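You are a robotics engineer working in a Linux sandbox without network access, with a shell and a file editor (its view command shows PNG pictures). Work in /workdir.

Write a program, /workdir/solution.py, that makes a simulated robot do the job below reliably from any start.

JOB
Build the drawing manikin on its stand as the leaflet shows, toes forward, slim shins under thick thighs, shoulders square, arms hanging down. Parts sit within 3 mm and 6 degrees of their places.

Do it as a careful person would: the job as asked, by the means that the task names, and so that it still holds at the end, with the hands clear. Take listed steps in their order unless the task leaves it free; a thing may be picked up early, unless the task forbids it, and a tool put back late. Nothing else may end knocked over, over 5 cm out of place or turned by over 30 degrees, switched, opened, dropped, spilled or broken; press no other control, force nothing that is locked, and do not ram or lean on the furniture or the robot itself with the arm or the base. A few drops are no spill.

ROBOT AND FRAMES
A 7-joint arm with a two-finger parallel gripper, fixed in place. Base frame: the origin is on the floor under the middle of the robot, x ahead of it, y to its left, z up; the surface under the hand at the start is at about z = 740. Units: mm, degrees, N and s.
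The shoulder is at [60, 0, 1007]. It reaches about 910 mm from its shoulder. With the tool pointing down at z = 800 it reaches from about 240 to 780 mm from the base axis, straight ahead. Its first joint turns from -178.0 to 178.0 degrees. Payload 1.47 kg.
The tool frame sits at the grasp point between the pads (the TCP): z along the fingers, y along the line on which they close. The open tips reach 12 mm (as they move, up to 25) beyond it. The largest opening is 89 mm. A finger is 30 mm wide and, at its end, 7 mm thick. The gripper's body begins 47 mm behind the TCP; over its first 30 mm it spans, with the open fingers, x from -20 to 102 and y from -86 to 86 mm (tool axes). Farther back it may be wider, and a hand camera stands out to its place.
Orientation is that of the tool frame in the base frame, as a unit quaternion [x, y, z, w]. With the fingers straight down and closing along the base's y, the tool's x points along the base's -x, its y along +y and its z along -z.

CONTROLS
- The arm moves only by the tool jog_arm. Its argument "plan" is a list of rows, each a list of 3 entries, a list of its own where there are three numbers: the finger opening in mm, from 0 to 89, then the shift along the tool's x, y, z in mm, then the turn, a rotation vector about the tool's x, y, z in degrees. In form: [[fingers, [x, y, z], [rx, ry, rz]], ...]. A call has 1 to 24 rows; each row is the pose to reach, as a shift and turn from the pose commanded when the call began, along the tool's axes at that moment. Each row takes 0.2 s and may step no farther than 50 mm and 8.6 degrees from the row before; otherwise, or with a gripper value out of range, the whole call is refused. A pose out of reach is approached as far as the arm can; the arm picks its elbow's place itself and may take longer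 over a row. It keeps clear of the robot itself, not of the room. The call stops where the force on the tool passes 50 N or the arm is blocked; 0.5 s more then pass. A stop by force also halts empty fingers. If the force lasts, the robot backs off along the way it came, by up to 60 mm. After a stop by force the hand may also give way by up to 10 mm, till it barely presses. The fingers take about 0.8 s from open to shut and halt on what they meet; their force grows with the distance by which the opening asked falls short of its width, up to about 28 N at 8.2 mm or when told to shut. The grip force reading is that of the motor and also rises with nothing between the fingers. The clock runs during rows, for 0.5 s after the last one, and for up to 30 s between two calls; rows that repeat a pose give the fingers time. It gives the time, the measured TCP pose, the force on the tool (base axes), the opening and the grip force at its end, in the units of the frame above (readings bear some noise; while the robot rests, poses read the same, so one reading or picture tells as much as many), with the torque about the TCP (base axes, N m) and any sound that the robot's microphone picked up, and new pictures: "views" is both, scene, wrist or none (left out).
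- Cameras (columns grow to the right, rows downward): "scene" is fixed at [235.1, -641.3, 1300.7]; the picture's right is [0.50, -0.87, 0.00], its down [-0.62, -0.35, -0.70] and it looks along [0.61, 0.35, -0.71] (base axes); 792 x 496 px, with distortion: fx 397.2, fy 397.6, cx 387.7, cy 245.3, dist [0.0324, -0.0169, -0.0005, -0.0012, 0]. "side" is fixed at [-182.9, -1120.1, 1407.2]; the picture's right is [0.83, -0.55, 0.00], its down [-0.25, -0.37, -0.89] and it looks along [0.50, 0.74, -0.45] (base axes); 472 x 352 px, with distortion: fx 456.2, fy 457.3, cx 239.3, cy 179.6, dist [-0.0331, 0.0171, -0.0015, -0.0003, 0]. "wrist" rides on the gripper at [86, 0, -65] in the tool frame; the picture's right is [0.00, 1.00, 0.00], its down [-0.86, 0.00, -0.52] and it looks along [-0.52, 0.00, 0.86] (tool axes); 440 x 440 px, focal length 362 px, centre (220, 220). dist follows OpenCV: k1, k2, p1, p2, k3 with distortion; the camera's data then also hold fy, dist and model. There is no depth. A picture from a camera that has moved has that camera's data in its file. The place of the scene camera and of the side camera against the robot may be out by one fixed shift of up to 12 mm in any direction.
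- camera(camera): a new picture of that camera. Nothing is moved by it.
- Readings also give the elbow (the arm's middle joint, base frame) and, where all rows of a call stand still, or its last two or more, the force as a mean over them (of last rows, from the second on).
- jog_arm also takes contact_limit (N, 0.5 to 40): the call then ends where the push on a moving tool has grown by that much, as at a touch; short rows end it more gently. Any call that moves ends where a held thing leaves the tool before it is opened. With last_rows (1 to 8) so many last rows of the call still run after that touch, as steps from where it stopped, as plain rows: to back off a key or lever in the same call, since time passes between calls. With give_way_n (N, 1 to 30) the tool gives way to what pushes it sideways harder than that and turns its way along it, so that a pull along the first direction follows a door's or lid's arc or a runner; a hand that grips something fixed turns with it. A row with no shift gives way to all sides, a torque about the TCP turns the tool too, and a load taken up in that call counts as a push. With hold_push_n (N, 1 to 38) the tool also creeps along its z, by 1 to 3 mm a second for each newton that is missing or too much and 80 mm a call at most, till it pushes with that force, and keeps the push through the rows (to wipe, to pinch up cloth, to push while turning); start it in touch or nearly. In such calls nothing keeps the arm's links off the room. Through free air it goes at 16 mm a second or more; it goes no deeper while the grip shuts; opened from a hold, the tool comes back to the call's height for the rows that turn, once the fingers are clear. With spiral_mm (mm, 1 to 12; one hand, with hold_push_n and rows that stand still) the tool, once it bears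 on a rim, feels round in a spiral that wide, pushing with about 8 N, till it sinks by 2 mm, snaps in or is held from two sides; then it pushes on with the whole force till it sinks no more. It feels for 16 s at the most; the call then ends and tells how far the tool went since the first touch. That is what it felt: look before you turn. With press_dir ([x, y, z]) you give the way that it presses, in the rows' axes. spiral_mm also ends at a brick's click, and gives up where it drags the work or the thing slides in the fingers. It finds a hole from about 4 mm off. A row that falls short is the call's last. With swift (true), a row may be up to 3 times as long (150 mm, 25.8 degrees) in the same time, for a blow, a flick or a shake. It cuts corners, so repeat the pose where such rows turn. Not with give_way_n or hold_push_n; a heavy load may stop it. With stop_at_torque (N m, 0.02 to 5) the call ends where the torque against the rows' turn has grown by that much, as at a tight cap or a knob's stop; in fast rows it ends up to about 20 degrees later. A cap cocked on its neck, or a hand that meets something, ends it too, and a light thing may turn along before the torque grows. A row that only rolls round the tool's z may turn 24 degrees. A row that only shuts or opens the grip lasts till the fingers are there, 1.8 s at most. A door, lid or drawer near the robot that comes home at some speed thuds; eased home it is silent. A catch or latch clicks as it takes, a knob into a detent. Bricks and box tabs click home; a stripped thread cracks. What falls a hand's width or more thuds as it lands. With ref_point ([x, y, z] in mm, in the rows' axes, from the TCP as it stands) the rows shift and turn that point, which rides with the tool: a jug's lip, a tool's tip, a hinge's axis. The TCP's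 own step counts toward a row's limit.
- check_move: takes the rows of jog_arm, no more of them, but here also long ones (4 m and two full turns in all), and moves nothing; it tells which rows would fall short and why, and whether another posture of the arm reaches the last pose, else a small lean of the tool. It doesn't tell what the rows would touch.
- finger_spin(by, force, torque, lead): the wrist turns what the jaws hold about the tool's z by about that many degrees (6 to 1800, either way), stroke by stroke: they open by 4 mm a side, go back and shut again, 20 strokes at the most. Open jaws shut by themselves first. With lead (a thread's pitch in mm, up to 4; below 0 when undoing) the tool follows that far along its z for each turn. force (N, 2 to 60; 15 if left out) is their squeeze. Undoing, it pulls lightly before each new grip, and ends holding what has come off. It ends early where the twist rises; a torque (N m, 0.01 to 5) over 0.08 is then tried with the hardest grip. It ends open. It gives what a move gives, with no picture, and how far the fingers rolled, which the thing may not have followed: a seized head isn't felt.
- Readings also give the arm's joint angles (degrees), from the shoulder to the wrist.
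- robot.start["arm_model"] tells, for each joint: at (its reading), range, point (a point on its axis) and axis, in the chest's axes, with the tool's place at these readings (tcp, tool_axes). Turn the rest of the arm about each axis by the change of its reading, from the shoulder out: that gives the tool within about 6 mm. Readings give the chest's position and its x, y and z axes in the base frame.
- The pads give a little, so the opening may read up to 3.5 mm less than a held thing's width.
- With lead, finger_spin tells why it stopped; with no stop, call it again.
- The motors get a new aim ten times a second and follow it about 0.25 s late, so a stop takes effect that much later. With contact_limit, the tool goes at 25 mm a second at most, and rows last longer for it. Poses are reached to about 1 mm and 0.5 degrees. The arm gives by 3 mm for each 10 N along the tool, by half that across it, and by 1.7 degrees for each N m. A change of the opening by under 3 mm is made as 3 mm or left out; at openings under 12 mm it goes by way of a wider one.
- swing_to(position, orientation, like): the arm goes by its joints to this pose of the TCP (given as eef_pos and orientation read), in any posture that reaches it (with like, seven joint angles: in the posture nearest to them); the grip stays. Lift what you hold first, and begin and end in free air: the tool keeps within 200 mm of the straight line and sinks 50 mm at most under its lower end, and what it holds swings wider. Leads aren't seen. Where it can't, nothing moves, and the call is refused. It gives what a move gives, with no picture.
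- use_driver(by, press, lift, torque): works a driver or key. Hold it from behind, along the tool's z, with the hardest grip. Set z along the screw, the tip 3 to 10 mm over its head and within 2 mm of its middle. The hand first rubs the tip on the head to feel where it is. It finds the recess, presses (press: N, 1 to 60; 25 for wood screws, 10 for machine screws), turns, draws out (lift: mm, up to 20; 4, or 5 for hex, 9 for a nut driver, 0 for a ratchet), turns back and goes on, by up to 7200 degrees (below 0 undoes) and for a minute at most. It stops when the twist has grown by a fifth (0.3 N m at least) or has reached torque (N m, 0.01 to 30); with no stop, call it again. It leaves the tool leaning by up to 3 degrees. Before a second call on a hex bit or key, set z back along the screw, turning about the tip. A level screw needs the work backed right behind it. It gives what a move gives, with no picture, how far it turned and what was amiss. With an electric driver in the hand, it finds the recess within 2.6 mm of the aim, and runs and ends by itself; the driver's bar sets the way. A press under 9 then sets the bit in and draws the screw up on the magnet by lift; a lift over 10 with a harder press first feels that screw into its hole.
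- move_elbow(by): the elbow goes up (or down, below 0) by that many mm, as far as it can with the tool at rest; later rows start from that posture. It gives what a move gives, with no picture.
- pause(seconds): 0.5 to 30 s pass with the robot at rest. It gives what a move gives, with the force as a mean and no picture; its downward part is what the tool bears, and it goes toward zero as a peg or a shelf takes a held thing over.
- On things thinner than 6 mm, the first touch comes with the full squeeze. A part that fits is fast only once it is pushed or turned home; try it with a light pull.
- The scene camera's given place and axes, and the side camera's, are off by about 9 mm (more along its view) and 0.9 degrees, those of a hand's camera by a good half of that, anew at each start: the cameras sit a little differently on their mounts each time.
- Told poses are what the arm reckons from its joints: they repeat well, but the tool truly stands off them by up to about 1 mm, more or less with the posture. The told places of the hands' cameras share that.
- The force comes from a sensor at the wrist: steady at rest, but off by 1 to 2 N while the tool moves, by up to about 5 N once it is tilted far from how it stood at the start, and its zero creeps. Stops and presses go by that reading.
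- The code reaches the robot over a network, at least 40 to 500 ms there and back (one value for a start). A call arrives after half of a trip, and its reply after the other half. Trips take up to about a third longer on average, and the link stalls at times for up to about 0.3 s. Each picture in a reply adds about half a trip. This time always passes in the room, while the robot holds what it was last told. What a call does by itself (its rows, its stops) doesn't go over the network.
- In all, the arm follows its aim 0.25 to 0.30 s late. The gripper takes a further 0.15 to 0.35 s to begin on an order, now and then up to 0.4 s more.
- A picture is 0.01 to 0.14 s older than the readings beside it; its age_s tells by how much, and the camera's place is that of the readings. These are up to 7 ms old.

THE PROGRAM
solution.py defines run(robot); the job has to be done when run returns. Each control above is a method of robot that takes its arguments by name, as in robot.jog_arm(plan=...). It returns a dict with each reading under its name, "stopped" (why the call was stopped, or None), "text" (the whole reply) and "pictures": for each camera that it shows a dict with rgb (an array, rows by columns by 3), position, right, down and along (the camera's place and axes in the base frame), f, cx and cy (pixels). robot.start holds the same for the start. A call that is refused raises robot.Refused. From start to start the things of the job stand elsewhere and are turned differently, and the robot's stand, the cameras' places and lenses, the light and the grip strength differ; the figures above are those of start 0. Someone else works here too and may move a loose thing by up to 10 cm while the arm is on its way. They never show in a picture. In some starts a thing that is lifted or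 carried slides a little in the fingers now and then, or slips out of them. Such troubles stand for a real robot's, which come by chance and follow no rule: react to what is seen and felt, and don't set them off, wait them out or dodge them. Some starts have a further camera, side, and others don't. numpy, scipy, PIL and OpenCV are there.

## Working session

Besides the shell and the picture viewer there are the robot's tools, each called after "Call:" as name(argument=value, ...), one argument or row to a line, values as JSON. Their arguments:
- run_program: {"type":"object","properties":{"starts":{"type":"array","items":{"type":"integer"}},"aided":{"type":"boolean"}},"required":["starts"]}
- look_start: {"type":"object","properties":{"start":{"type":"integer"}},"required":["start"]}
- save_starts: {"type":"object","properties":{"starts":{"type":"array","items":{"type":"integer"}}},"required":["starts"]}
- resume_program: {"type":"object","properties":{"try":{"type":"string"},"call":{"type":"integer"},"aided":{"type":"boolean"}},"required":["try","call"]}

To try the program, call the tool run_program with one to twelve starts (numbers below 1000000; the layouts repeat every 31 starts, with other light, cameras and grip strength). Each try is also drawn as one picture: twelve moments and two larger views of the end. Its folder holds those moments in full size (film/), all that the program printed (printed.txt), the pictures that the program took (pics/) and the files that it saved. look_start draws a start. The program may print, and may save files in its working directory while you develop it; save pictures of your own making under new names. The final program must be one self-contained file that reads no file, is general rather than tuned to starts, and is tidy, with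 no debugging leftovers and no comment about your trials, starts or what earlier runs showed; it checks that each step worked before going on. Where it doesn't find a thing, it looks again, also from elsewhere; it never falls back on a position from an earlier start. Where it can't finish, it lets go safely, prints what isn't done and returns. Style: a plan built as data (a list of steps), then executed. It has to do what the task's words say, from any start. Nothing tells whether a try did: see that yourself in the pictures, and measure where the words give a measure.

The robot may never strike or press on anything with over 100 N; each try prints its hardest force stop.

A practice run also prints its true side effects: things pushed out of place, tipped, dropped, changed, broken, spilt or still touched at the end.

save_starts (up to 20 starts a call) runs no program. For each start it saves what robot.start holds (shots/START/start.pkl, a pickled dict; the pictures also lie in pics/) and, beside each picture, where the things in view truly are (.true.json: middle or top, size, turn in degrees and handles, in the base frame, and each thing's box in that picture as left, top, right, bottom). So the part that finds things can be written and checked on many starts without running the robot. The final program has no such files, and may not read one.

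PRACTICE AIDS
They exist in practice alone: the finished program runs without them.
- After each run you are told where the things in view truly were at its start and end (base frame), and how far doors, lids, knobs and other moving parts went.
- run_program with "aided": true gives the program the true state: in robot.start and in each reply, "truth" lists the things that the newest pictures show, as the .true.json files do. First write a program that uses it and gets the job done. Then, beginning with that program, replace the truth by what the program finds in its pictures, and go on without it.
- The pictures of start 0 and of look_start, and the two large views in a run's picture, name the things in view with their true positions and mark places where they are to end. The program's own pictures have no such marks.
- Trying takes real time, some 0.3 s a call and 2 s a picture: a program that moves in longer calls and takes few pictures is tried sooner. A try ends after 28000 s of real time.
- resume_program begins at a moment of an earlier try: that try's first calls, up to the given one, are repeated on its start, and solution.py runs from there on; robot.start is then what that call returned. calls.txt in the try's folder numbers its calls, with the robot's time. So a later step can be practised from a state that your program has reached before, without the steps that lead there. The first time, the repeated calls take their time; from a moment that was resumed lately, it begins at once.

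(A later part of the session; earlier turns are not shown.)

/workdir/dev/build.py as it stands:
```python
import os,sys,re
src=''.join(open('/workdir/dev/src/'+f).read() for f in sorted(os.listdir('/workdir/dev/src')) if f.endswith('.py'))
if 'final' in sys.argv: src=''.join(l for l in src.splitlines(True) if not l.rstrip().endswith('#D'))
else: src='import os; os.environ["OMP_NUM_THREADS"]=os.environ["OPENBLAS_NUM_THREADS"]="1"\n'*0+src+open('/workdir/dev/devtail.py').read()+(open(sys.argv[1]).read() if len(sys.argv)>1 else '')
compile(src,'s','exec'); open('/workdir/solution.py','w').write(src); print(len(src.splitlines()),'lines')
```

```bash
cd /workdir/dev; ls; ls src; wc -l src/*; cat tmp/mid.py
```

```text
base0.py
bench.py
build.py
crop.py
devtail.py
exp0.py
feat0.py
final_048.py
final_050.py
fit0.pkl
fit0.py
kin0.py
lay.py
lib0.py
mont.py
refit.py
rep.py
resume.py
run1.py
rv.py
shape0.py
shapes.json
shapes_out.json
sheet.py
src
src_029
src_032
src_036
src_039
src_044
src_045
src_049
src_053
tail2.py
tmp
truth.py
up.py
vis.py
1_shapes.py
2_motion.py
3_eye.py
4_grasps.py
5_scout.py
6_builder.py
   315 src/1_shapes.py
   331 src/2_motion.py
   476 src/3_eye.py
   330 src/4_grasps.py
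   325 src/5_scout.py
   445 src/6_builder.py
  2222 total
# usage: mid.py START "stand x y yaw" n_mounted [stop step]
import sys,subprocess
start,stand,n=sys.argv[1],sys.argv[2],int(sys.argv[3]); stop=sys.argv[4] if len(sys.argv)>4 else None
tail=f'''
def run(robot):
    robot.start = pickle.load(open("/workdir/shots/{start}/start.pkl", "rb"))
    builder, failures = Builder(robot), Counter(); begin(builder)
    r, h, s = builder.room, builder.hand, builder.scout
    r.set_board(s.find_board()); h.aim = None; h.rest(); h.opening = min(h.width, 88)
    if {n}:
        x, y, yaw = {tuple(map(float,stand.split()))}
        r.stand = s.parts["stand"] = Thing(SHAPES["stand"], shift(x, y, 749) @ turn(Z * yaw)); r.stand.home = np.eye(4); r.stand.match = 1
        for step in [p for p in PLAN if p.part][:{n}]:
            t = s.parts[step.name] = Thing(SHAPES[step.part], r.stand.pose @ placed(step)); t.home = placed(step)
        r.things = s.figure()
    while steps := builder.steps_left():
        step = steps[0]
        if step.name == {stop!r}: return
        note("STEP", step.name)
        try:
            getattr(builder, step.action)(step)
            builder.done.add(step.name)
        except builder.troubles as trouble:
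            print(f"{{step.name}}: {{trouble}}")
            note("TROUBLE", trouble, *([] if isinstance(trouble, Trouble) else [traceback.format_exc()]))
            builder.done.clear()
            failures[step.name] += 1
            if failures[step.name] == 4:
                builder.give_up(); print("Not done"); return
'''
open('/tmp/tail.py','w').write(tail); subprocess.run([sys.executable,'/workdir/dev/build.py','/tmp/tail.py'])
```

```bash
cd /workdir/dev; cat src/4_grasps.py
```

```text
# ----------------------------------------------------------------------------- grasps

# A way to hold a shape: the tool's poses in the part's frame, one for each closing direction.
# The open tool stands askew by roll; the part rights itself as the fingers close.
Way = namedtuple("Way", "cost grip opening holds roll")
# Where the tool takes or leaves a part: its pose there, and the postures from which it
# gets there along a straight line, empty and laden.
Station = namedtuple("Station", "cost pose empty laden")
Grasp = namedtuple("Grasp", "cost thing way hold pick place goal")
NO_GRASP = Grasp(np.inf, *[None] * 6)

STAND_OFF = 42.0        # how far from its pin or hole a part is held for aiming


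def costs_of(stations):
    return np.array([station.cost for station in stations])


def cheapest(grasps):
    return min(grasps, key=lambda grasp: grasp.cost, default=NO_GRASP)


def awkwardness(points):
    """A cost for places that are near the robot or far from it."""
    return np.abs(norm(points[..., :2], axis=-1) - 520) / 10


def room_to_leave(shape):
    return 4.5 if shape.name == "arm" else 8.0


def holds_of(grip, pitch, aside=0, bite=1):
    frames = shift(grip.point) @ turns(Z, np.subtract(grip.directions, 90)) @ DOWN
    return frames @ turn(Y * pitch) @ shift(aside, 0, bite * grip.bite - finger_tip(grip.width))


@cache
def ways_to_hold(shape):
    ways = []
    for grip in shape.grips:
        for pitch, aside, bite in product(grip.pitches, grip.asides, (1, 0.7, 0.35)):
            holds, opening = holds_of(grip, pitch, aside, bite), grip.width + 10
            if box_distance(folded(carry(inv(holds[0]), shape.cloud)), gripper_boxes(opening)) > 2:
                cost = grip.cost + abs(aside) + 25 * (1 - bite) + 6 * (pitch < 0)
                pivot = shift(carry(inv(holds[0]), np.array(grip.point)))
                rolls = [0] if shape.round or abs(pitch) > 30 else [0, 9, -9, 18, -18]
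                for roll in rolls:
                    askew = about(pivot, turn(X * roll))
                    ways.append(Way(cost + 6 * abs(roll), grip, opening, holds, askew))
                ways.append(Way(cost + 45, grip, grip.width + 4.5, holds, np.eye(4)))
    return ways


def pinches(surface):
    """Where the pads get a fair hold on a surface that is given in the tool's axes.

    A hold is fair where the two touches are about opposite, and it matters little if the
    pads are a little off. Yields its cost, its middle, its width and the place of the tips.
    """
    surface = surface[surface[:, 2].argsort()]
    for aside in (0, 7, -7, 13, -13, 19, -19):
        inner, outer = (surface[np.abs(surface[:, 0] - aside) < half] for half in (13.5, 16))
        for bite in np.arange(-9, 9, 1.5):
            sure = inner[:np.searchsorted(inner[:, 2], bite - 1.5)]
            if len(sure) < 20:
                continue
            across = outer[:np.searchsorted(outer[:, 2], bite + 1), 1]
            low, high = across.min(), across.max()
            left, right = sure[sure[:, 1] < low + 1.1], sure[sure[:, 1] > high - 1.1]
            if len(left) and len(right) and 10 < high - low < OPEN - 4.5:
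                left, right = left.mean(0), right.mean(0)
                middle, skew = (left + right) / 2, angle(right - left, Y)
                doubt = 20 * (high - low - np.ptp(sure[:, 1])) + 60 / (bite - middle[2])
                if skew < 20:
                    tips = np.array([aside, (low + high) / 2, bite])
                    yield 2 * skew + 2 * norm(middle) + doubt, middle, high - low, tips


class Planner:
    """Chooses how to hold a part so that the arm can both take it and bring it to its goal."""

    def __init__(self, room):
        self.room, self.reach = room, room.reach

    def hover(self, poses, opening):
        """Where the empty hand stands before it goes straight to the poses."""
        back = poses @ shift(-55 * Z)
        up = Z - axis(poses, 1) * axis(poses, 1)[:, 2:]
        lift = np.maximum(CLEAR - self.room.floor_space(back, opening), 15)
        return shift(up * lift[:, None]) @ back

    def stations(self, poses, width, opening, obstacles, line):
        """The stations at the poses, which the laden hand leaves or enters along line.

        Coming from the side, the inner finger may just brush the waist.
        """
        room, reach, line = self.room, self.reach, np.broadcast_to(line, (len(poses), 3))
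        brush = 3 if norm(line[0, :2]) > 20 else 0
        stations = [Station(np.inf, pose, None, None) for pose in poses]
        gaps = np.minimum(room.gripper_space(poses, opening, obstacles) + brush,
                          5 * room.floor_space(poses, width) - 8)
        numbers = np.flatnonzero(gaps > 1)
        joints = reach.solve(poses[numbers])
        numbers, joints = (rows[np.isfinite(joints[:, 0])] for rows in (numbers, joints))
        if not len(numbers):
            return stations
        gaps = np.minimum(gaps[numbers], room.arm_space(joints, obstacles) - 5)
        poses, costs, ends = poses[numbers], reach.strain(joints), []
        to_hover = origin(self.hover(poses, opening) - poses)
        for way_out, fingers in ((to_hover, opening), (line[numbers], width)):
            posture = joints
            for share in (0.25, 0.55, 1):
                posture = reach.follow(shift(share * way_out) @ poses, posture)
                gaps = np.minimum(gaps, room.space(posture, fingers, obstacles) + brush)
            ends.append(posture)
        for number, cost, gap, empty, laden in zip(numbers, costs, gaps, *ends):
            if gap > 1:
                stations[number] = Station(cost + 90 / gap, stations[number].pose, empty, laden)
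        return stations

    def best(self, thing, ways, goals, line, costs=0):
        """The cheapest grasp that brings the thing along line to one of the goals.

        The fingers had best point down; where the line is level, they must end up level.
        """
        shape, obstacles, options = thing.shape, self.room.obstacles(but=[thing]), []
        for way in ways:
            poses = thing.pose @ way.holds @ way.roll
            picks = way.cost + angle(axis(poses, 2), -Z) ** 2 / 100
            picks[self.room.floor_space(poses, way.grip.width) < 1.8] = np.inf
            slants = angle(axis(goals @ way.holds[:, None], 2), -Z)
            places = costs + (slants ** 2 / 100 if line[2] > 20
                              else np.where(np.abs(slants - 90) < 7, 0, np.inf))
            options.append(((picks + places.min(1)).min(), way, poses, picks, places))
        best = NO_GRASP
        for least, way, poses, pick_costs, place_costs in sorted(options, key=lambda o: o[0]):
            if least + 12 >= best.cost:
                break
            width = way.grip.width
            picks = self.stations(poses, width, way.opening, obstacles, CLEAR * Z)
            pick_costs = pick_costs + costs_of(picks)
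            for i in np.argsort(pick_costs)[:1 if shape.round else None]:
                totals = pick_costs[i] + place_costs[i]
                if totals.min() >= best.cost:
                    continue
                totals[self.room.floor_space(goals @ way.holds[i], width) < 1.8] = np.inf
                worth = np.flatnonzero(totals < min(best.cost, totals.min() + 80))
                if len(worth):
                    places = self.stations(goals[worth] @ way.holds[i], width,
                                           width + room_to_leave(shape), obstacles, line)
                    cost, j, place = min(zip(totals[worth] + costs_of(places), worth, places))
                    if cost < best.cost:
                        best = Grasp(cost, thing, way, way.holds[i], picks[i], place, goals[j])
        return best

    def arm_costs(self, figures, step):
        """The costs of bringing an arm to the figures, held from its back or from its front."""
        grips = SHAPES["arm"].grips[:2]
        spine = carry(figures[0], np.outer(range(0, 360, 10), Z))
        obstacles, goals = np.vstack([self.room.fixed, spine]), figures @ placed(step)
        line, width = axis(goals, 0) * (step.depth + STAND_OFF), grips[0].width
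        costs = [[costs_of(self.stations(goals @ hold, width, width, obstacles, line))
                  for hold in holds_of(grip, 90)] for grip in grips]
        return np.minimum(costs, 100).mean(0)

    def stand_turn(self, stand):
        """By how much to turn the stand so that the hand can bring both arms from the side."""
        degrees = np.arange(-100, 101, 5)
        figures = stand.pose @ turns(Z, degrees)
        left, right = (self.arm_costs(figures, step) for step in PLAN if step.action == "hang")
        costs = gaussian_filter1d(left + right[::-1], 1.2)
        costs = costs.min(0) + 0.1 * costs.max(0) + np.abs(degrees) / 10 + 5 * (degrees != 0)
        return degrees[2:-2][costs[2:-2].argmin()]

    def twist(self, stand, degrees):
        """A grasp of the stand's pins with which the wrist can turn it that far."""
        obstacles = self.room.obstacles(but=[stand])
        poses = stand.pose @ turns(Z, np.linspace(0, degrees, 6))
        ways = sorted(ways_to_hold(stand.shape), key=lambda way: way.cost + 99 * way.holds[0, 2, 2])
        for way in ways:
            for hold in way.holds:
                stops = self.stations(poses @ hold, way.grip.width, way.opening, obstacles, 30 * Z)
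                if (costs_of(stops).max() < np.inf
                        and np.abs(np.diff([stop.laden for stop in stops], axis=0)).max() < 45):
                    return Grasp(0, stand, way, hold, stops[0], stops[-1], poses[-1])
        raise Trouble("the stand can't be turned")

    def mounted_grasp(self, thing):
        """The cheapest grasp of a mounted part, to set it right.

        An arm is best taken between its front and its back: that brings it plumb for sure.
        """
        obstacles, goal = self.room.obstacles(but=[thing]), self.room.stand.pose @ thing.home
        line, best = axis(goal, 0) * 30 if thing.is_arm() else Z, NO_GRASP
        for way in sorted(ways_to_hold(thing.shape), key=lambda way: way.cost):
            if way.cost < best.cost:
                poses = thing.pose @ way.holds
                picks = self.stations(poses, way.grip.width, way.opening, obstacles, line)
                for hold, pick in zip(way.holds, picks):
                    cost = way.cost + pick.cost + angle(axis(pick.pose, 2), -Z) / 3
                    cost += 150 * thing.is_arm() * abs(axis(hold, 1) @ X)
                    if cost < best.cost:
                        best = Grasp(cost, thing, way, hold, pick, pick, goal)
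        if best is NO_GRASP:
            raise Trouble(f"the {thing.shape.name} is out of the hand's reach")
        return best

    def parking(self, thing, up, flip=False):
        """Poses on free spots of the board for a part that lay with up on top, and their costs.

        The part had best stand; an arm had best lie with its pin down, on the same side or,
        to flip, on the other. Chance decides between equals, so that a part laid down twice
        does not lie the same.
        """
        room, shape = self.room, thing.shape
        wanted = (-Y if flip == (up[1] > 0) else Y) if thing.is_arm() else Z
        radius = norm(shape.points - shape.centre, axis=1).max()
        spots = plane(room.board, BOARD_SIZE / 2 - radius - 10, 25).reshape(-1, 3)
        gaps = KDTree(room.obstacles()[:, :2]).query(spots[:, :2])[0]
        gaps = np.minimum(gaps, norm(spots - origin(room.stand.pose), axis=1) - 110)
        spot_costs = 2 * np.maximum(radius + 50 - gaps, 0) + awkwardness(spots)
        rests, goals, costs = [up, *shape.rests, *shape.tipped], [], []
        for _ in range(2):
            spot = spots[spot_costs.argmin()]
            for rest, yaw, drop in product(rests, range(0, 360, 45), (0, 9, 18)):
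                goals.append(shape.resting(rest, yaw, *spot[:2], spot[2] + drop))
                costs.append(spot_costs.min() + 3 * drop + 300 * (1 - wanted @ rest) ** 2
                             + 150 * thing.is_arm() * max(-rest[0], 0))
            spot_costs[norm(spots - spot, axis=1) < 120] = np.inf
        return np.array(goals), costs + RANDOM.uniform(0, 15, len(costs))

    def park(self, thing, flip=False, ways=None):
        goals, costs = self.parking(thing, thing.up(), flip)
        ways = ways_to_hold(thing.shape) if ways is None else ways
        return self.best(thing, ways, goals, CLEAR * Z, costs)

    def makeshift_ways(self, thing):
        """Some ways to pinch a part that lies where none of its grips fits."""
        room, shape, obstacles = self.room, thing.shape, self.room.obstacles()
        surface = np.vstack([shape.points] + [skin(points, 1) for points, _ in shape.pieces])
        surface = carry(thing.pose, thinned(surface, 1.2))
        start = shift(thing.centre()) @ turn(Z * heading(axis(thing.pose, 0))) @ DOWN
        frames = (start @ turns(Z, range(0, 360, 10))[:, None, None]
                  @ turns(X, (0, 6, -6, 14, -14, 24, -24))[:, None] @ turns(Y, range(-45, 46, 15)))
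        joints = self.reach.solve(frames.reshape(-1, 4, 4) @ shift(-25 * Z))
        reached = np.isfinite(joints[:, 0])
        frames = frames.reshape(-1, 4, 4)[reached][room.arm_space(joints[reached], obstacles) > 8]
        options = []
        for frame in frames:
            for cost, middle, width, tips in pinches(carry(inv(frame), surface)):
                grip = Grip(carry(inv(thing.pose) @ frame, middle), (), width, tips[2] - middle[2])
                poses = frame[None] @ shift(tips - finger_tip(width) * Z)
                options.append((cost + RANDOM.uniform(0, 10), grip, poses))
        ways, obstacles = [], obstacles[norm(obstacles - thing.centre(), axis=1) < 200]
        for cost, grip, poses in sorted(options, key=lambda option: option[0]):
            if len(ways) < 150 and room.floor_space(poses, grip.width)[0] > 1.8:
                for opening in (grip.width + 4.5, min(grip.width + 10, OPEN)):
                    gap = room.gripper_space(poses, opening, obstacles)[0]
                    if gap <= 1:
                        break
                    ways.append(Way(cost + 90 / gap, grip, opening, inv(thing.pose) @ poses, np.eye(4)))
        return ways

    def nudge(self, thing):
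        """Two stations between which the shut fingers push a part to where it has more room."""
        room, centre, cloud = self.room, thing.centre(), carry(thing.pose, thing.shape.cloud)
        others, options = room.obstacles(but=[thing]), []
        tools = turns(Z, range(0, 360, 30))[:, None] @ DOWN @ turns(Y, (0, 20, -20, 45, -45))
        tools = tools.reshape(-1, 4, 4) @ shift(-finger_tip(0) * Z)
        for way in carry(turns(Z, range(0, 360, 30)), X):
            gaps = KDTree(others).query(cloud + np.multiply.outer((0, 12, 25, 45), [way]))[0].min(1)
            end = centre + 45 * way
            if gaps.min() < min(gaps[0], 6) - 2 or room.floor(end) > room.floor(centre):
                continue
            in_line = cloud[np.abs((cloud - centre) @ np.cross(way, Z)) < 15]
            poses = shift(centre + way * (((in_line - centre) @ way).min() - 18)) @ tools
            poses = shifts(Z, 3.5 - room.floor_space(poses, 0)) @ poses
            too_high = carry(poses, corners(gripper_boxes(0)[:1]))[..., 2].min(1) > centre[2] + 2
            starts = self.stations(poses, 0, 0, np.vstack([others, cloud]), 30 * Z)
            stops = self.stations(shift(55 * way) @ poses, 0, 0, others, 30 * Z)
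            costs = (costs_of(starts) + costs_of(stops) + angle(axis(poses, 2), -Z) ** 2 / 100
                     + 2 * awkwardness(end) - min(gaps[-1], 40) + RANDOM.uniform(0, 15))
            costs[too_high] = np.inf
            options += [(cost, start, stop) for cost, start, stop in zip(costs, starts, stops)
                        if cost < np.inf and np.abs(start.laden - stop.laden).max() < 45]
        if not options:
            raise Trouble(f"the {thing.shape.name} is out of the hand's reach")
        return min(options, key=lambda option: option[0])[1:]

    def next_grasp(self, figure, step, later, patience):
        """The grasp that mounts the step's part or, failing that, one that makes it easier.

        later lists the steps that are still to come; patience is the highest cost of a
        grasp that is taken without more ado. Also tells which of the two it is. Where there
        is neither, the grasp names the part but has no way to hold it.
        """
        loose = self.room.loose()
        things = [thing for thing in loose if thing.shape.name == step.part]
        if not things:
            raise Trouble(f"no {step.part} is to be seen")
        fallen = [thing for thing in loose if norm((thing.centre() - origin(figure))[:2]) < 60]
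        if fallen and fallen[0] not in things:
            parked = self.park(fallen[0])
            if parked is not NO_GRASP:
                return parked, False
        things = [thing for thing in things if thing in fallen] or things
        goals = figure @ placed(step) @ turns(Z, SHAPES[step.part].symmetry)
        line, flip = Z * max(step.depth + STAND_OFF, CLEAR - step.place[2]), False
        if step.action == "hang":
            line = axis(goals[0], 0) * (step.depth + STAND_OFF)
            sides = [step] + [other for other in later if other.action == "hang"]
            costs = [self.arm_costs(figure[None], side)[:, 0] for side in sides]
            things = min(permutations(things), key=lambda arms: sum(
                cost[int(arm.up()[1] > 0)] for cost, arm in zip(costs, arms)))[:1]
            flip = costs[0][int(things[0].up()[1] > 0)] > min(99, costs[0].min() + 30)
        direct = cheapest(self.best(thing, ways_to_hold(thing.shape), goals, line)
                          for thing in things)
        if direct.cost < patience:
            return direct, True
        parked = cheapest(self.park(thing, flip) for thing in things)
        if direct.cost < parked.cost + 60:
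            return direct, True
        if parked is NO_GRASP:
            parked = cheapest(self.park(neighbour) for neighbour in loose
                              if 0 < norm(neighbour.centre() - things[0].centre()) < 130)
        if parked is NO_GRASP:
            parked = self.park(things[0], flip, self.makeshift_ways(things[0]))
        return parked._replace(thing=parked.thing or things[0]), False
```

```bash
cd /workdir/dev; cat src/6_builder.py
```

```text
# --------------------------------------------------------------------------- building

# Where to feel for a pin, around the place at which it was seen; x is the camera's bearing.
PECKS = np.vstack([np.zeros((2, 3)),
                   carry(turns(Z, (0, 180, 60, 240, 120, 300)), 1.5 * X),
                   carry(turns(Z, (0, 180, 36, 216, 144, 324, 72, 252, 108, 288)), 2.9 * X)])


class Builder:
    """The plan's actions.

    way_out leads from where the hand works into free air. A ValueError counts among the
    troubles: it comes of pictures that leave a fit nothing to work on.
    """

    def __init__(self, robot):
        self.room = Room(Reach(robot.start))
        self.hand, self.planner = Hand(robot, self.room), Planner(self.room)
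        self.scout = Scout(robot, self.hand)
        self.done, self.way_out, self.lay_with = set(), 0 * Z, Z
        self.troubles = (Trouble, ValueError, robot.Refused)

    def steps_left(self):
        return [step for step in PLAN
                if step.name not in (self.scout.parts if step.part else self.done)]

    # Handling

    def take(self, grasp, lift=CLEAR):
        """Looks at a part once more, grips and lifts it, unless it lies otherwise than thought."""
        hand, eye, thing = self.hand, self.scout.eye, grasp.thing
        hand.grip(grasp.way.opening)
        hand.travel(grasp.pick.empty)
        view, before, self.lay_with = self.scout.snap(), thing.centre(), thing.up()
        eye.fit_loose([view], thing)
        if eye.stray_wood(view, thing.centre(), 90):
            raise Trouble(f"something new lies by the {thing.shape.name}")
        note("take", thing.shape.name, grasp.cost, grasp.way.cost, vec(grasp.hold), thing.centre() - before, thing.match, thing.support)  #D
        if thing.match < 0.55 or norm(thing.centre() - before) > 6:
            raise Trouble(f"the {thing.shape.name} is not where it was")
        if angle(thing.up(), self.lay_with) < 18:
            self.close_in(grasp)
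            self.way_out = Z * CLEAR
            hand.move(shift(Z * lift) @ hand.aim, step=15)
            self.way_out = Z * (CLEAR - lift)

    def close_in(self, grasp):
        """Goes straight to the part and grips it."""
        hand, way = self.hand, grasp.way
        pose = grasp.thing.pose @ grasp.hold @ way.roll
        pose = shift(Z * max(2 - self.room.floor_space(pose[None], way.grip.width)[0], 0)) @ pose
        self.way_out = origin(hand.pose - pose)
        hand.move(shift(unit(self.way_out) * min(80, norm(self.way_out))) @ pose)
        hand.move(pose, step=6, touch=5)
        self.close_on(grasp, way.roll)

    def close_on(self, grasp, roll):
        """Closes the fingers, which centre the part between them and right it by roll."""
        hand, thing, way = self.hand, grasp.thing, grasp.way
        hand.grip(0)
        note("width", hand.width, origin(hand.pose - hand.aim))  #D
        if not -4 < hand.width - way.grip.width < 2.5:
            hand.grip(way.opening)
            raise Trouble(f"the fingers missed the {thing.shape.name}")
        held = roll @ inv(hand.pose) @ thing.pose
        hand.gripped = shift(-Y * carry(held, way.grip.point)[1]) @ held
        hand.load = Load(thing, hand.gripped)

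    def leave(self):
        """Opens the fingers and draws back.

        Beside a hung arm the inner finger keeps outwards, or it would drag the figure along.
        """
        hand, thing = self.hand, self.hand.load.thing
        hand.load = None
        hand.grip(min(hand.width + room_to_leave(thing.shape), OPEN))
        back = -15 * axis(hand.aim, 2)
        if thing.is_arm() and thing.home is not None:
            outward = axis(thing.pose, 0)
            hand.move(shift(1.2 * outward) @ hand.aim)
            back += outward * max(3.5 - back @ outward, 0)
        hover = self.planner.hover(hand.aim[None], hand.opening)[0]
        self.way_out = origin(hover - hand.aim)
        hand.move(shift(back) @ hand.aim, step=2.5)
        hand.glide(hover, step=15)
        self.way_out = 0 * Z

    def set_down(self, goal):
        """Lowers the part in the fingers to the goal, or until it touches, and lets go."""
        hand = self.hand
        pose = goal @ inv(hand.load.pose)
        self.way_out = Z * CLEAR
        hand.glide(shift(Z * min(20, origin(hand.aim - pose)[2])) @ pose, step=20, touch=6)
        hand.glide(shift(-3 * Z) @ pose, step=1.5, touch=3)
        self.leave()

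    def nudge(self, thing):
        """Pushes a part that the fingers can't get round a little way, and looks for it anew."""
        hand, (start, stop) = self.hand, self.planner.nudge(thing)
        hand.grip(0)
        hand.travel(start.empty)
        self.way_out = origin(hand.pose - start.pose)
        note("nudge", thing.shape.name, vec(start.pose), vec(stop.pose))  #D
        hand.move(start.pose, step=6, touch=5)
        hand.glide(stop.pose, step=3, touch=5)
        hand.glide(shift(self.way_out) @ hand.aim, step=8)
        self.way_out = 0 * Z
        self.scout.take_stock()

    def put_aside(self):
        """Puts the part in the fingers on a free spot, however it sits in them."""
        hand, thing = self.hand, self.hand.load.thing
        self.scout.fit_load(self.scout.snap())
        goals, costs = self.planner.parking(thing, self.lay_with)
        poses, obstacles = goals @ inv(hand.load.pose), self.room.obstacles(but=[thing])
        places = self.planner.stations(poses, hand.width, hand.width + 8, obstacles, Z * CLEAR)
        costs += costs_of(places) + angle(axis(poses, 2), -Z) ** 2 / 100
        if costs.min() == np.inf:
            raise Trouble(f"there is no place to put the {thing.shape.name} down")
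        hand.travel(places[costs.argmin()].laden)
        self.set_down(goals[costs.argmin()])

    def fetch(self, step):
        """Brings the step's part before its place, if need be by way of a better spot."""
        for patience in (130, 250, np.inf, np.inf, np.inf):
            first, *later = self.steps_left()
            if first != step:
                raise Trouble("the figure is not as it was left")
            grasp, direct = self.planner.next_grasp(self.room.stand.pose, step, later, patience)
            if grasp.way:
                self.take(grasp)
            else:
                self.nudge(grasp.thing)
            if not self.hand.load:
                continue
            self.hand.travel(grasp.place.laden)
            if direct:
                return grasp
            self.scout.fit_load(self.scout.snap())
            self.set_down(grasp.goal)
            self.room.settle(grasp.thing)
            self.scout.eye.fit_loose([self.scout.snap()], grasp.thing, WIDE)
            note("parked", grasp.thing.up(), grasp.thing.match)  #D
            if grasp.thing.match < 0.6:
                self.scout.take_stock()
        raise Trouble(f"there is no good grip on the {step.part}")

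    def sight(self, grasp, step, offsets):
        """Measures the part in the fingers and the figure, from two offsets and from the start."""
        hand, room, scout, views = self.hand, self.room, self.scout, []
        pose = room.reach.forward(grasp.place.laden[None])[0]
        joints = room.reach.follow(pose @ offsets, grasp.place.laden)
        obstacles = room.obstacles(but=[grasp.thing])
        free = joints[room.space(joints, hand.width, obstacles, hand.load) > 12]
        for posture in [*free[:2], grasp.place.laden]:
            hand.travel(posture)
            views.append(scout.fit_load(scout.snap()))
        scout.fit_figure(views, stand_too=step.on == ["stand"])
        note("sight", len(views), [(name, vec(inv(room.stand.pose @ scout.parts[name].home) @ scout.parts[name].pose), scout.parts[name].match, scout.parts[name].support) for name in step.on])  #D
        grip = grasp.way.grip
        aside, _, ahead = carry(hand.load.pose, np.array(grip.point))
        if (grasp.thing.support < -15 or norm(turn_vector(hand.load.pose @ grasp.hold)) > 25
                or abs(aside) > max(grip.asides) + 3 or ahead > finger_tip(grip.width) + 1
                or step.action == "hang" and grasp.thing.marks < -0.2):
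            raise Trouble(f"the {step.part} sits badly in the fingers")
        if not all(scout.stays(scout.parts[name]) for name in step.on):
            raise Trouble("the figure is not as it was left")

    def finish(self, step, grasp):
        """Lets go of a mounted part and checks that it stays."""
        scout, thing = self.scout, grasp.thing
        thing.home = inv(self.room.stand.pose) @ grasp.goal
        scout.parts[step.name] = thing
        self.leave()
        scout.fit_figure([scout.snap()])
        note("after", step.name, vec(inv(self.room.stand.pose @ thing.home) @ thing.pose), scout.misfit(thing), thing.match, thing.support)  #D
        if not scout.stays(thing):
            raise Trouble(f"the {step.name} did not stay in its place")

    def give_up(self):
        """Puts down what is in the fingers; if there is no other way, just where the hand is."""
        with suppress(*self.troubles):
            self.free_hand(None)
        with suppress(*self.troubles):
            if self.hand.load:
                self.hand.glide(shift(-500 * Z) @ self.hand.aim, step=5, touch=4)
                self.leave()

    # The plan's actions

    def free_hand(self, step):
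        """Backs out and puts down what is still in the fingers after a trouble."""
        hand, room = self.hand, self.room
        if hand.load:
            load, hand.load = hand.load, None
            hand.grip(0)
            if hand.width > 2.5:
                hand.load = load
            else:
                room.things.remove(load.thing)
        hand.glide(shift(self.way_out) @ hand.aim, step=5)
        self.way_out = 0 * Z
        if hand.load:
            self.put_aside()

    def take_stock(self, step):
        self.scout.take_stock()

    def set_stand(self, step):
        """Turns the stand, if need be, to where the hand can reach both shoulders."""
        stand = self.room.stand
        if len(self.scout.parts) > 1:
            return
        degrees = self.planner.stand_turn(stand)
        note("turn", degrees)  #D
        if degrees:
            grasp = self.planner.twist(stand, degrees)
            self.take(grasp, lift=3)
            self.hand.move(about(stand.pose, turn(Z * degrees)) @ self.hand.aim)
            self.set_down(shift(-3 * Z) @ level(stand.pose))
            stand.pose = shift(0, 0, origin(grasp.goal - stand.pose)[2]) @ level(stand.pose)
            self.scout.fit_figure(self.scout.figure_views(), stand_too=True)
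            note("stand", vec(inv(grasp.goal) @ stand.pose), stand.match, stand.marks)  #D
            if stand.match < 0.5 or norm(turn_vector(inv(grasp.goal) @ stand.pose)) > 8:
                raise Trouble("the stand did not turn with the hand")
        if axis(stand.pose, 1) @ origin(stand.pose) < 0:
            stand.pose = stand.pose @ turn(Z * 180)

    def set_upright(self, step):
        """Straightens the figure if it has come to lean."""
        body = [thing for thing in self.scout.figure() if not thing.is_arm()]
        top = max(body, key=self.scout.misfit)
        if self.scout.misfit(top)[0] > 4:
            self.set_right(top)
            self.scout.find_mounted(self.scout.figure_views())

    def set_right(self, thing):
        """Moves a mounted part to its place; those under it follow as it is lifted a little."""
        grasp = self.planner.mounted_grasp(thing)
        self.hand.grip(grasp.way.opening)
        self.hand.travel(grasp.pick.empty)
        self.close_in(grasp)
        if not thing.is_arm():
            for pose in (thing.pose, grasp.goal):
                self.push(pose, (0, 0, 2), 2, touch=6)
        self.push(grasp.goal, (0, 0, 0), 1, touch=4)
        self.leave()

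    def stack(self, step):
        """Lowers a part over the pin, or the two pins, below it."""
        hand = self.hand
        grasp = self.fetch(step)
        home = inv(self.room.stand.pose) @ grasp.goal
        for pecks in (PECKS[:8], PECKS, PECKS):
            self.sight(grasp, step, shifts(Y, (55, -55, 35, -35)))
            grasp = grasp._replace(goal=self.room.stand.pose @ home)
            self.way_out = Z * (step.depth + STAND_OFF)
            entry = self.over_pins(step, grasp.goal)
            if self.feel_for_pin(entry, pecks) and self.seat(step, grasp):
                return self.finish(step, grasp)
            rise = Z * (origin(grasp.place.pose - hand.aim) + self.way_out)
            hand.move(shift(rise) @ hand.aim, step=6)
            self.way_out = 0 * Z
        raise Trouble(f"the {step.name} does not go on its pin")

    def over_pins(self, step, goal):
        """The pose in which the part's holes meet the tips of the pins as they were seen."""
        owners = [self.scout.parts[name] for name in step.on]
        tips = np.array([nearest(owner.point(owner.shape.tips), origin(goal)) for owner in owners])
        across = tips[0] - tips[-1] if len(tips) > 1 else axis(goal, 0)
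        twist = wrap(heading(across) - heading(axis(goal, 0)), 180)
        note("pins", tips.mean(0) - origin(goal), twist)  #D
        return shift(tips.mean(0) - origin(goal)) @ goal @ turn(Z * twist)

    def feel_for_pin(self, entry, pecks):
        """Dips the part at one spot after the other until it sinks over the pin.

        The camera can't tell well how far off the part is; the first touch does.
        """
        hand = self.hand
        pose = entry @ inv(hand.load.pose)
        ray = origin(entry - pose @ self.scout.eye.mount())
        hand.move(shift(12 * Z) @ pose, step=15)
        for number, offset in enumerate(carry(turn(Z * heading(ray)), pecks)):
            if not hand.glide(shift(offset + 2.5 * Z) @ pose, step=3, touch=3):
                hand.glide(shift(offset - 6.5 * Z) @ pose, step=0.75, touch=3)
            height = origin(hand.pose - pose)[2]
            note("peck", pecks[number][:2], origin(hand.pose - pose) @ turn(Z * heading(ray))[:3, :3])  #D
            if height < -4.5:
                return True
            hand.move(shift(Z * max(2.5 - height, 2.5)) @ hand.aim)
            if number == 0:
                pose = shift(ray / min(ray[2], -norm(ray) / 2) * np.clip(height, -1.5, 6)) @ pose
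        return False

    def seat(self, step, grasp):
        """Pushes the part down its pin; tells whether it is on it.

        A part that binds is never pulled back, for it would lift the figure. Where the pin
        has come through a short part, it hides it, and the depth alone tells.
        """
        thing, goal, height = grasp.thing, grasp.goal, grasp.thing.shape.points[:, 2].max()
        for force in (4, 6, 9, 14):
            beside = origin(thing.pose - goal) * (1, 1, 0)
            self.push(shift(beside / 2) @ goal, (0, 0, -5), 1.2, touch=force)
            note("seat", force, vec(inv(goal) @ thing.pose))  #D
            if not -1.5 < origin(thing.pose - goal)[2] < step.depth - height:
                self.scout.fit_load(self.scout.snap())
            error = inv(goal) @ thing.pose
            note("seated", vec(error))  #D
            if norm(origin(error)[:2]) > 4 or angle(axis(error, 2), Z) > 9:
                return False
            if origin(error)[2] < 2:
                return True
            if force > 4:
                self.regrip(step, grasp)
        self.leave()
        raise Trouble(f"the {step.name} binds on its pin")

    def regrip(self, step, grasp):
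        """Lets the part settle on its pin, and takes it anew."""
        hand, eye, thing = self.hand, self.scout.eye, grasp.thing
        hand.load = None
        hand.grip(hand.width + 8)
        self.way_out = origin(self.planner.hover(hand.aim[None], hand.opening)[0] - hand.aim)
        view, thing.pose = self.scout.snap(), grasp.goal
        eye.search([view], [thing], grasp.goal, shifts(Z, np.arange(0, step.depth, 0.7)))
        eye.fit([view], [Guess([thing], thing.pose, (0.7, 0.7, 2, 0.1, 0.1, 10))], WIDE)
        note("regrip", vec(inv(grasp.goal) @ thing.pose), thing.match)  #D
        if thing.match < 0.4:
            raise Trouble(f"the {step.name} did not stay on its pin")
        hand.move(thing.pose @ grasp.hold, step=3, touch=4)
        self.close_on(grasp, np.eye(4))

    def hang(self, step):
        """Brings an arm's pin into the shoulder's hole.

        The figure yields to the pin without a force to feel, so the camera has to tell
        whether the pin is in. It sees least well how far off the hole is, and takes it for
        a little too near; a pin that misses turns the chest, which tells on which side.
        """
        grasp = self.fetch(step)
        goal, inward = grasp.goal, np.cross(Z, -grasp.hold[0, :3])
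        offsets = shift(15, 0, -10) @ turns(inward, (32, 24, 16, 8, 0))
        aside, mouths = 0.5 * grasp.hold[1, 2], []
        for _ in range(5):
            self.sight(grasp, step, offsets)
            holes = self.scout.parts["chest"].point(SHOULDER * [(1, 1, 1), (-1, 1, 1)])
            mouths.append(carry(inv(goal), nearest(holes, origin(goal))) - ARM_PIN)
            aside -= np.clip(2.2 * (mouths[-1] - mouths[-2:][0])[1], -1.4, 1.4)
            entry, home = goal @ shift(mouths[-1] + Y * aside), goal @ shift(mouths[-1] * Z)
            note("mouth", aside, origin(inv(goal) @ entry))  #D
            self.way_out = axis(goal, 0) * (step.depth + STAND_OFF)
            self.push(entry, (5, 0, 0), 8)
            note("before", origin(inv(entry) @ grasp.thing.pose))  #D
            self.ease(entry, -6)
            if self.pin_gap(grasp) < step.depth - 3 and self.work_in(step, grasp, home):
                return self.finish(step, grasp)
            self.push(entry, (5, 0, 0), 1)
            self.push(entry, (STAND_OFF, 0, 0), 10)
            self.way_out = 0 * Z
        raise Trouble(f"the {step.name} does not find its hole")

    def push(self, frame, offset, step, touch=None):
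        """Moves the part in the fingers to the offset from the frame; tells if it was stopped."""
        return self.hand.glide(frame @ shift(offset) @ inv(self.hand.load.pose), step, touch)

    def ease(self, frame, along, asides=(0,)):
        """Leans the arm's pin on the figure and moves it up and down a little.

        Whenever the pin comes in line with the hole, the figure's weight slides it farther on.
        """
        self.push(frame, (along, 0, 0), 1.2)
        for aside, rise in product(asides, (1.6, -1.2, 1, 0)):
            self.push(frame, (along, aside, rise), 0.35, touch=3)

    def pin_gap(self, grasp):
        """How much of the pin of the arm in the fingers shows outside the chest."""
        scout, arm = self.scout, grasp.thing
        view, upper = scout.snap(), [scout.parts["chest"], scout.parts["head"]]
        view.blocked |= grown(view.silhouette(arm), 4)
        figure = arm.pose @ inv(grasp.goal) @ self.room.stand.pose
        for thing in scout.figure()[3:]:
            thing.pose = figure @ thing.home
        scout.eye.search([view], upper, arm.pose, shifts(X, np.arange(1, -21, -0.4)))
        gap = -origin(inv(arm.pose) @ (upper[0].pose - figure @ upper[0].home))[0]
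        note("gap", gap)  #D
        return gap

    def work_in(self, step, grasp, home):
        """Pushes the pin home, which also brings the figure upright; tells if it was caught.

        A pin that binds is swayed in by small stages, for the figure pushes back most when
        it leans only a little.
        """
        stages, asides, along = (4, -3), [0], -0.3
        for allowed in (1.3, 1.3, 2.3, 2.3):
            for stage in stages:
                self.ease(home, stage, asides)
            self.push(home, (along, 0, 0), 1)
            gap = self.pin_gap(grasp)
            if not allowed < gap < step.depth - 3:
                return gap <= allowed
            stages, along = np.arange(gap - 4, -7, -2.2), max(along - gap, -2.5)
            asides = np.multiply((1, -1, 0), min(gap / 2, 3))
        raise Trouble(f"the {step.name} does not go home")

    def inspect(self, step):
        """Looks at the figure from all round, and sets right what is out of place."""
        scout = self.scout
        for allowed in (2, 2, 2.3, 2.5, 2.5, 2.5):
            scout.find_mounted(scout.figure_views())
            if self.steps_left() != [step]:
                raise Trouble("a part has come off")
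            for name, thing in scout.parts.items():  #D
                note("final", name, vec(inv(self.room.stand.pose @ thing.home) @ thing.pose), scout.misfit(thing), thing.match)  #D
            amiss = scout.amiss(allowed)
            if not amiss:
                return
            self.set_right(scout.parts["head" if "head" in amiss else amiss[0]])
        raise Trouble("not in place: " + ", ".join(amiss))


def run(robot):
    """Does the plan's steps in order; after a trouble it starts over with what is left."""
    builder, failures = Builder(robot), Counter()
    begin(builder)  #D
    while steps := builder.steps_left():
        step = steps[0]
        note("STEP", step.name)  #D
        try:
            getattr(builder, step.action)(step)
            builder.done.add(step.name)
        except builder.troubles as trouble:
            print(f"{step.name}: {trouble}")
            note("TROUBLE", trouble, *([] if isinstance(trouble, Trouble) else [traceback.format_exc()]))  #D
            builder.done.clear()
            failures[step.name] += 1
            if failures[step.name] == TRIES:
                builder.give_up()
                print("Not done:", ", ".join(left.name for left in steps if left.part) or step.name)
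                return
    print("The manikin is built.")
```

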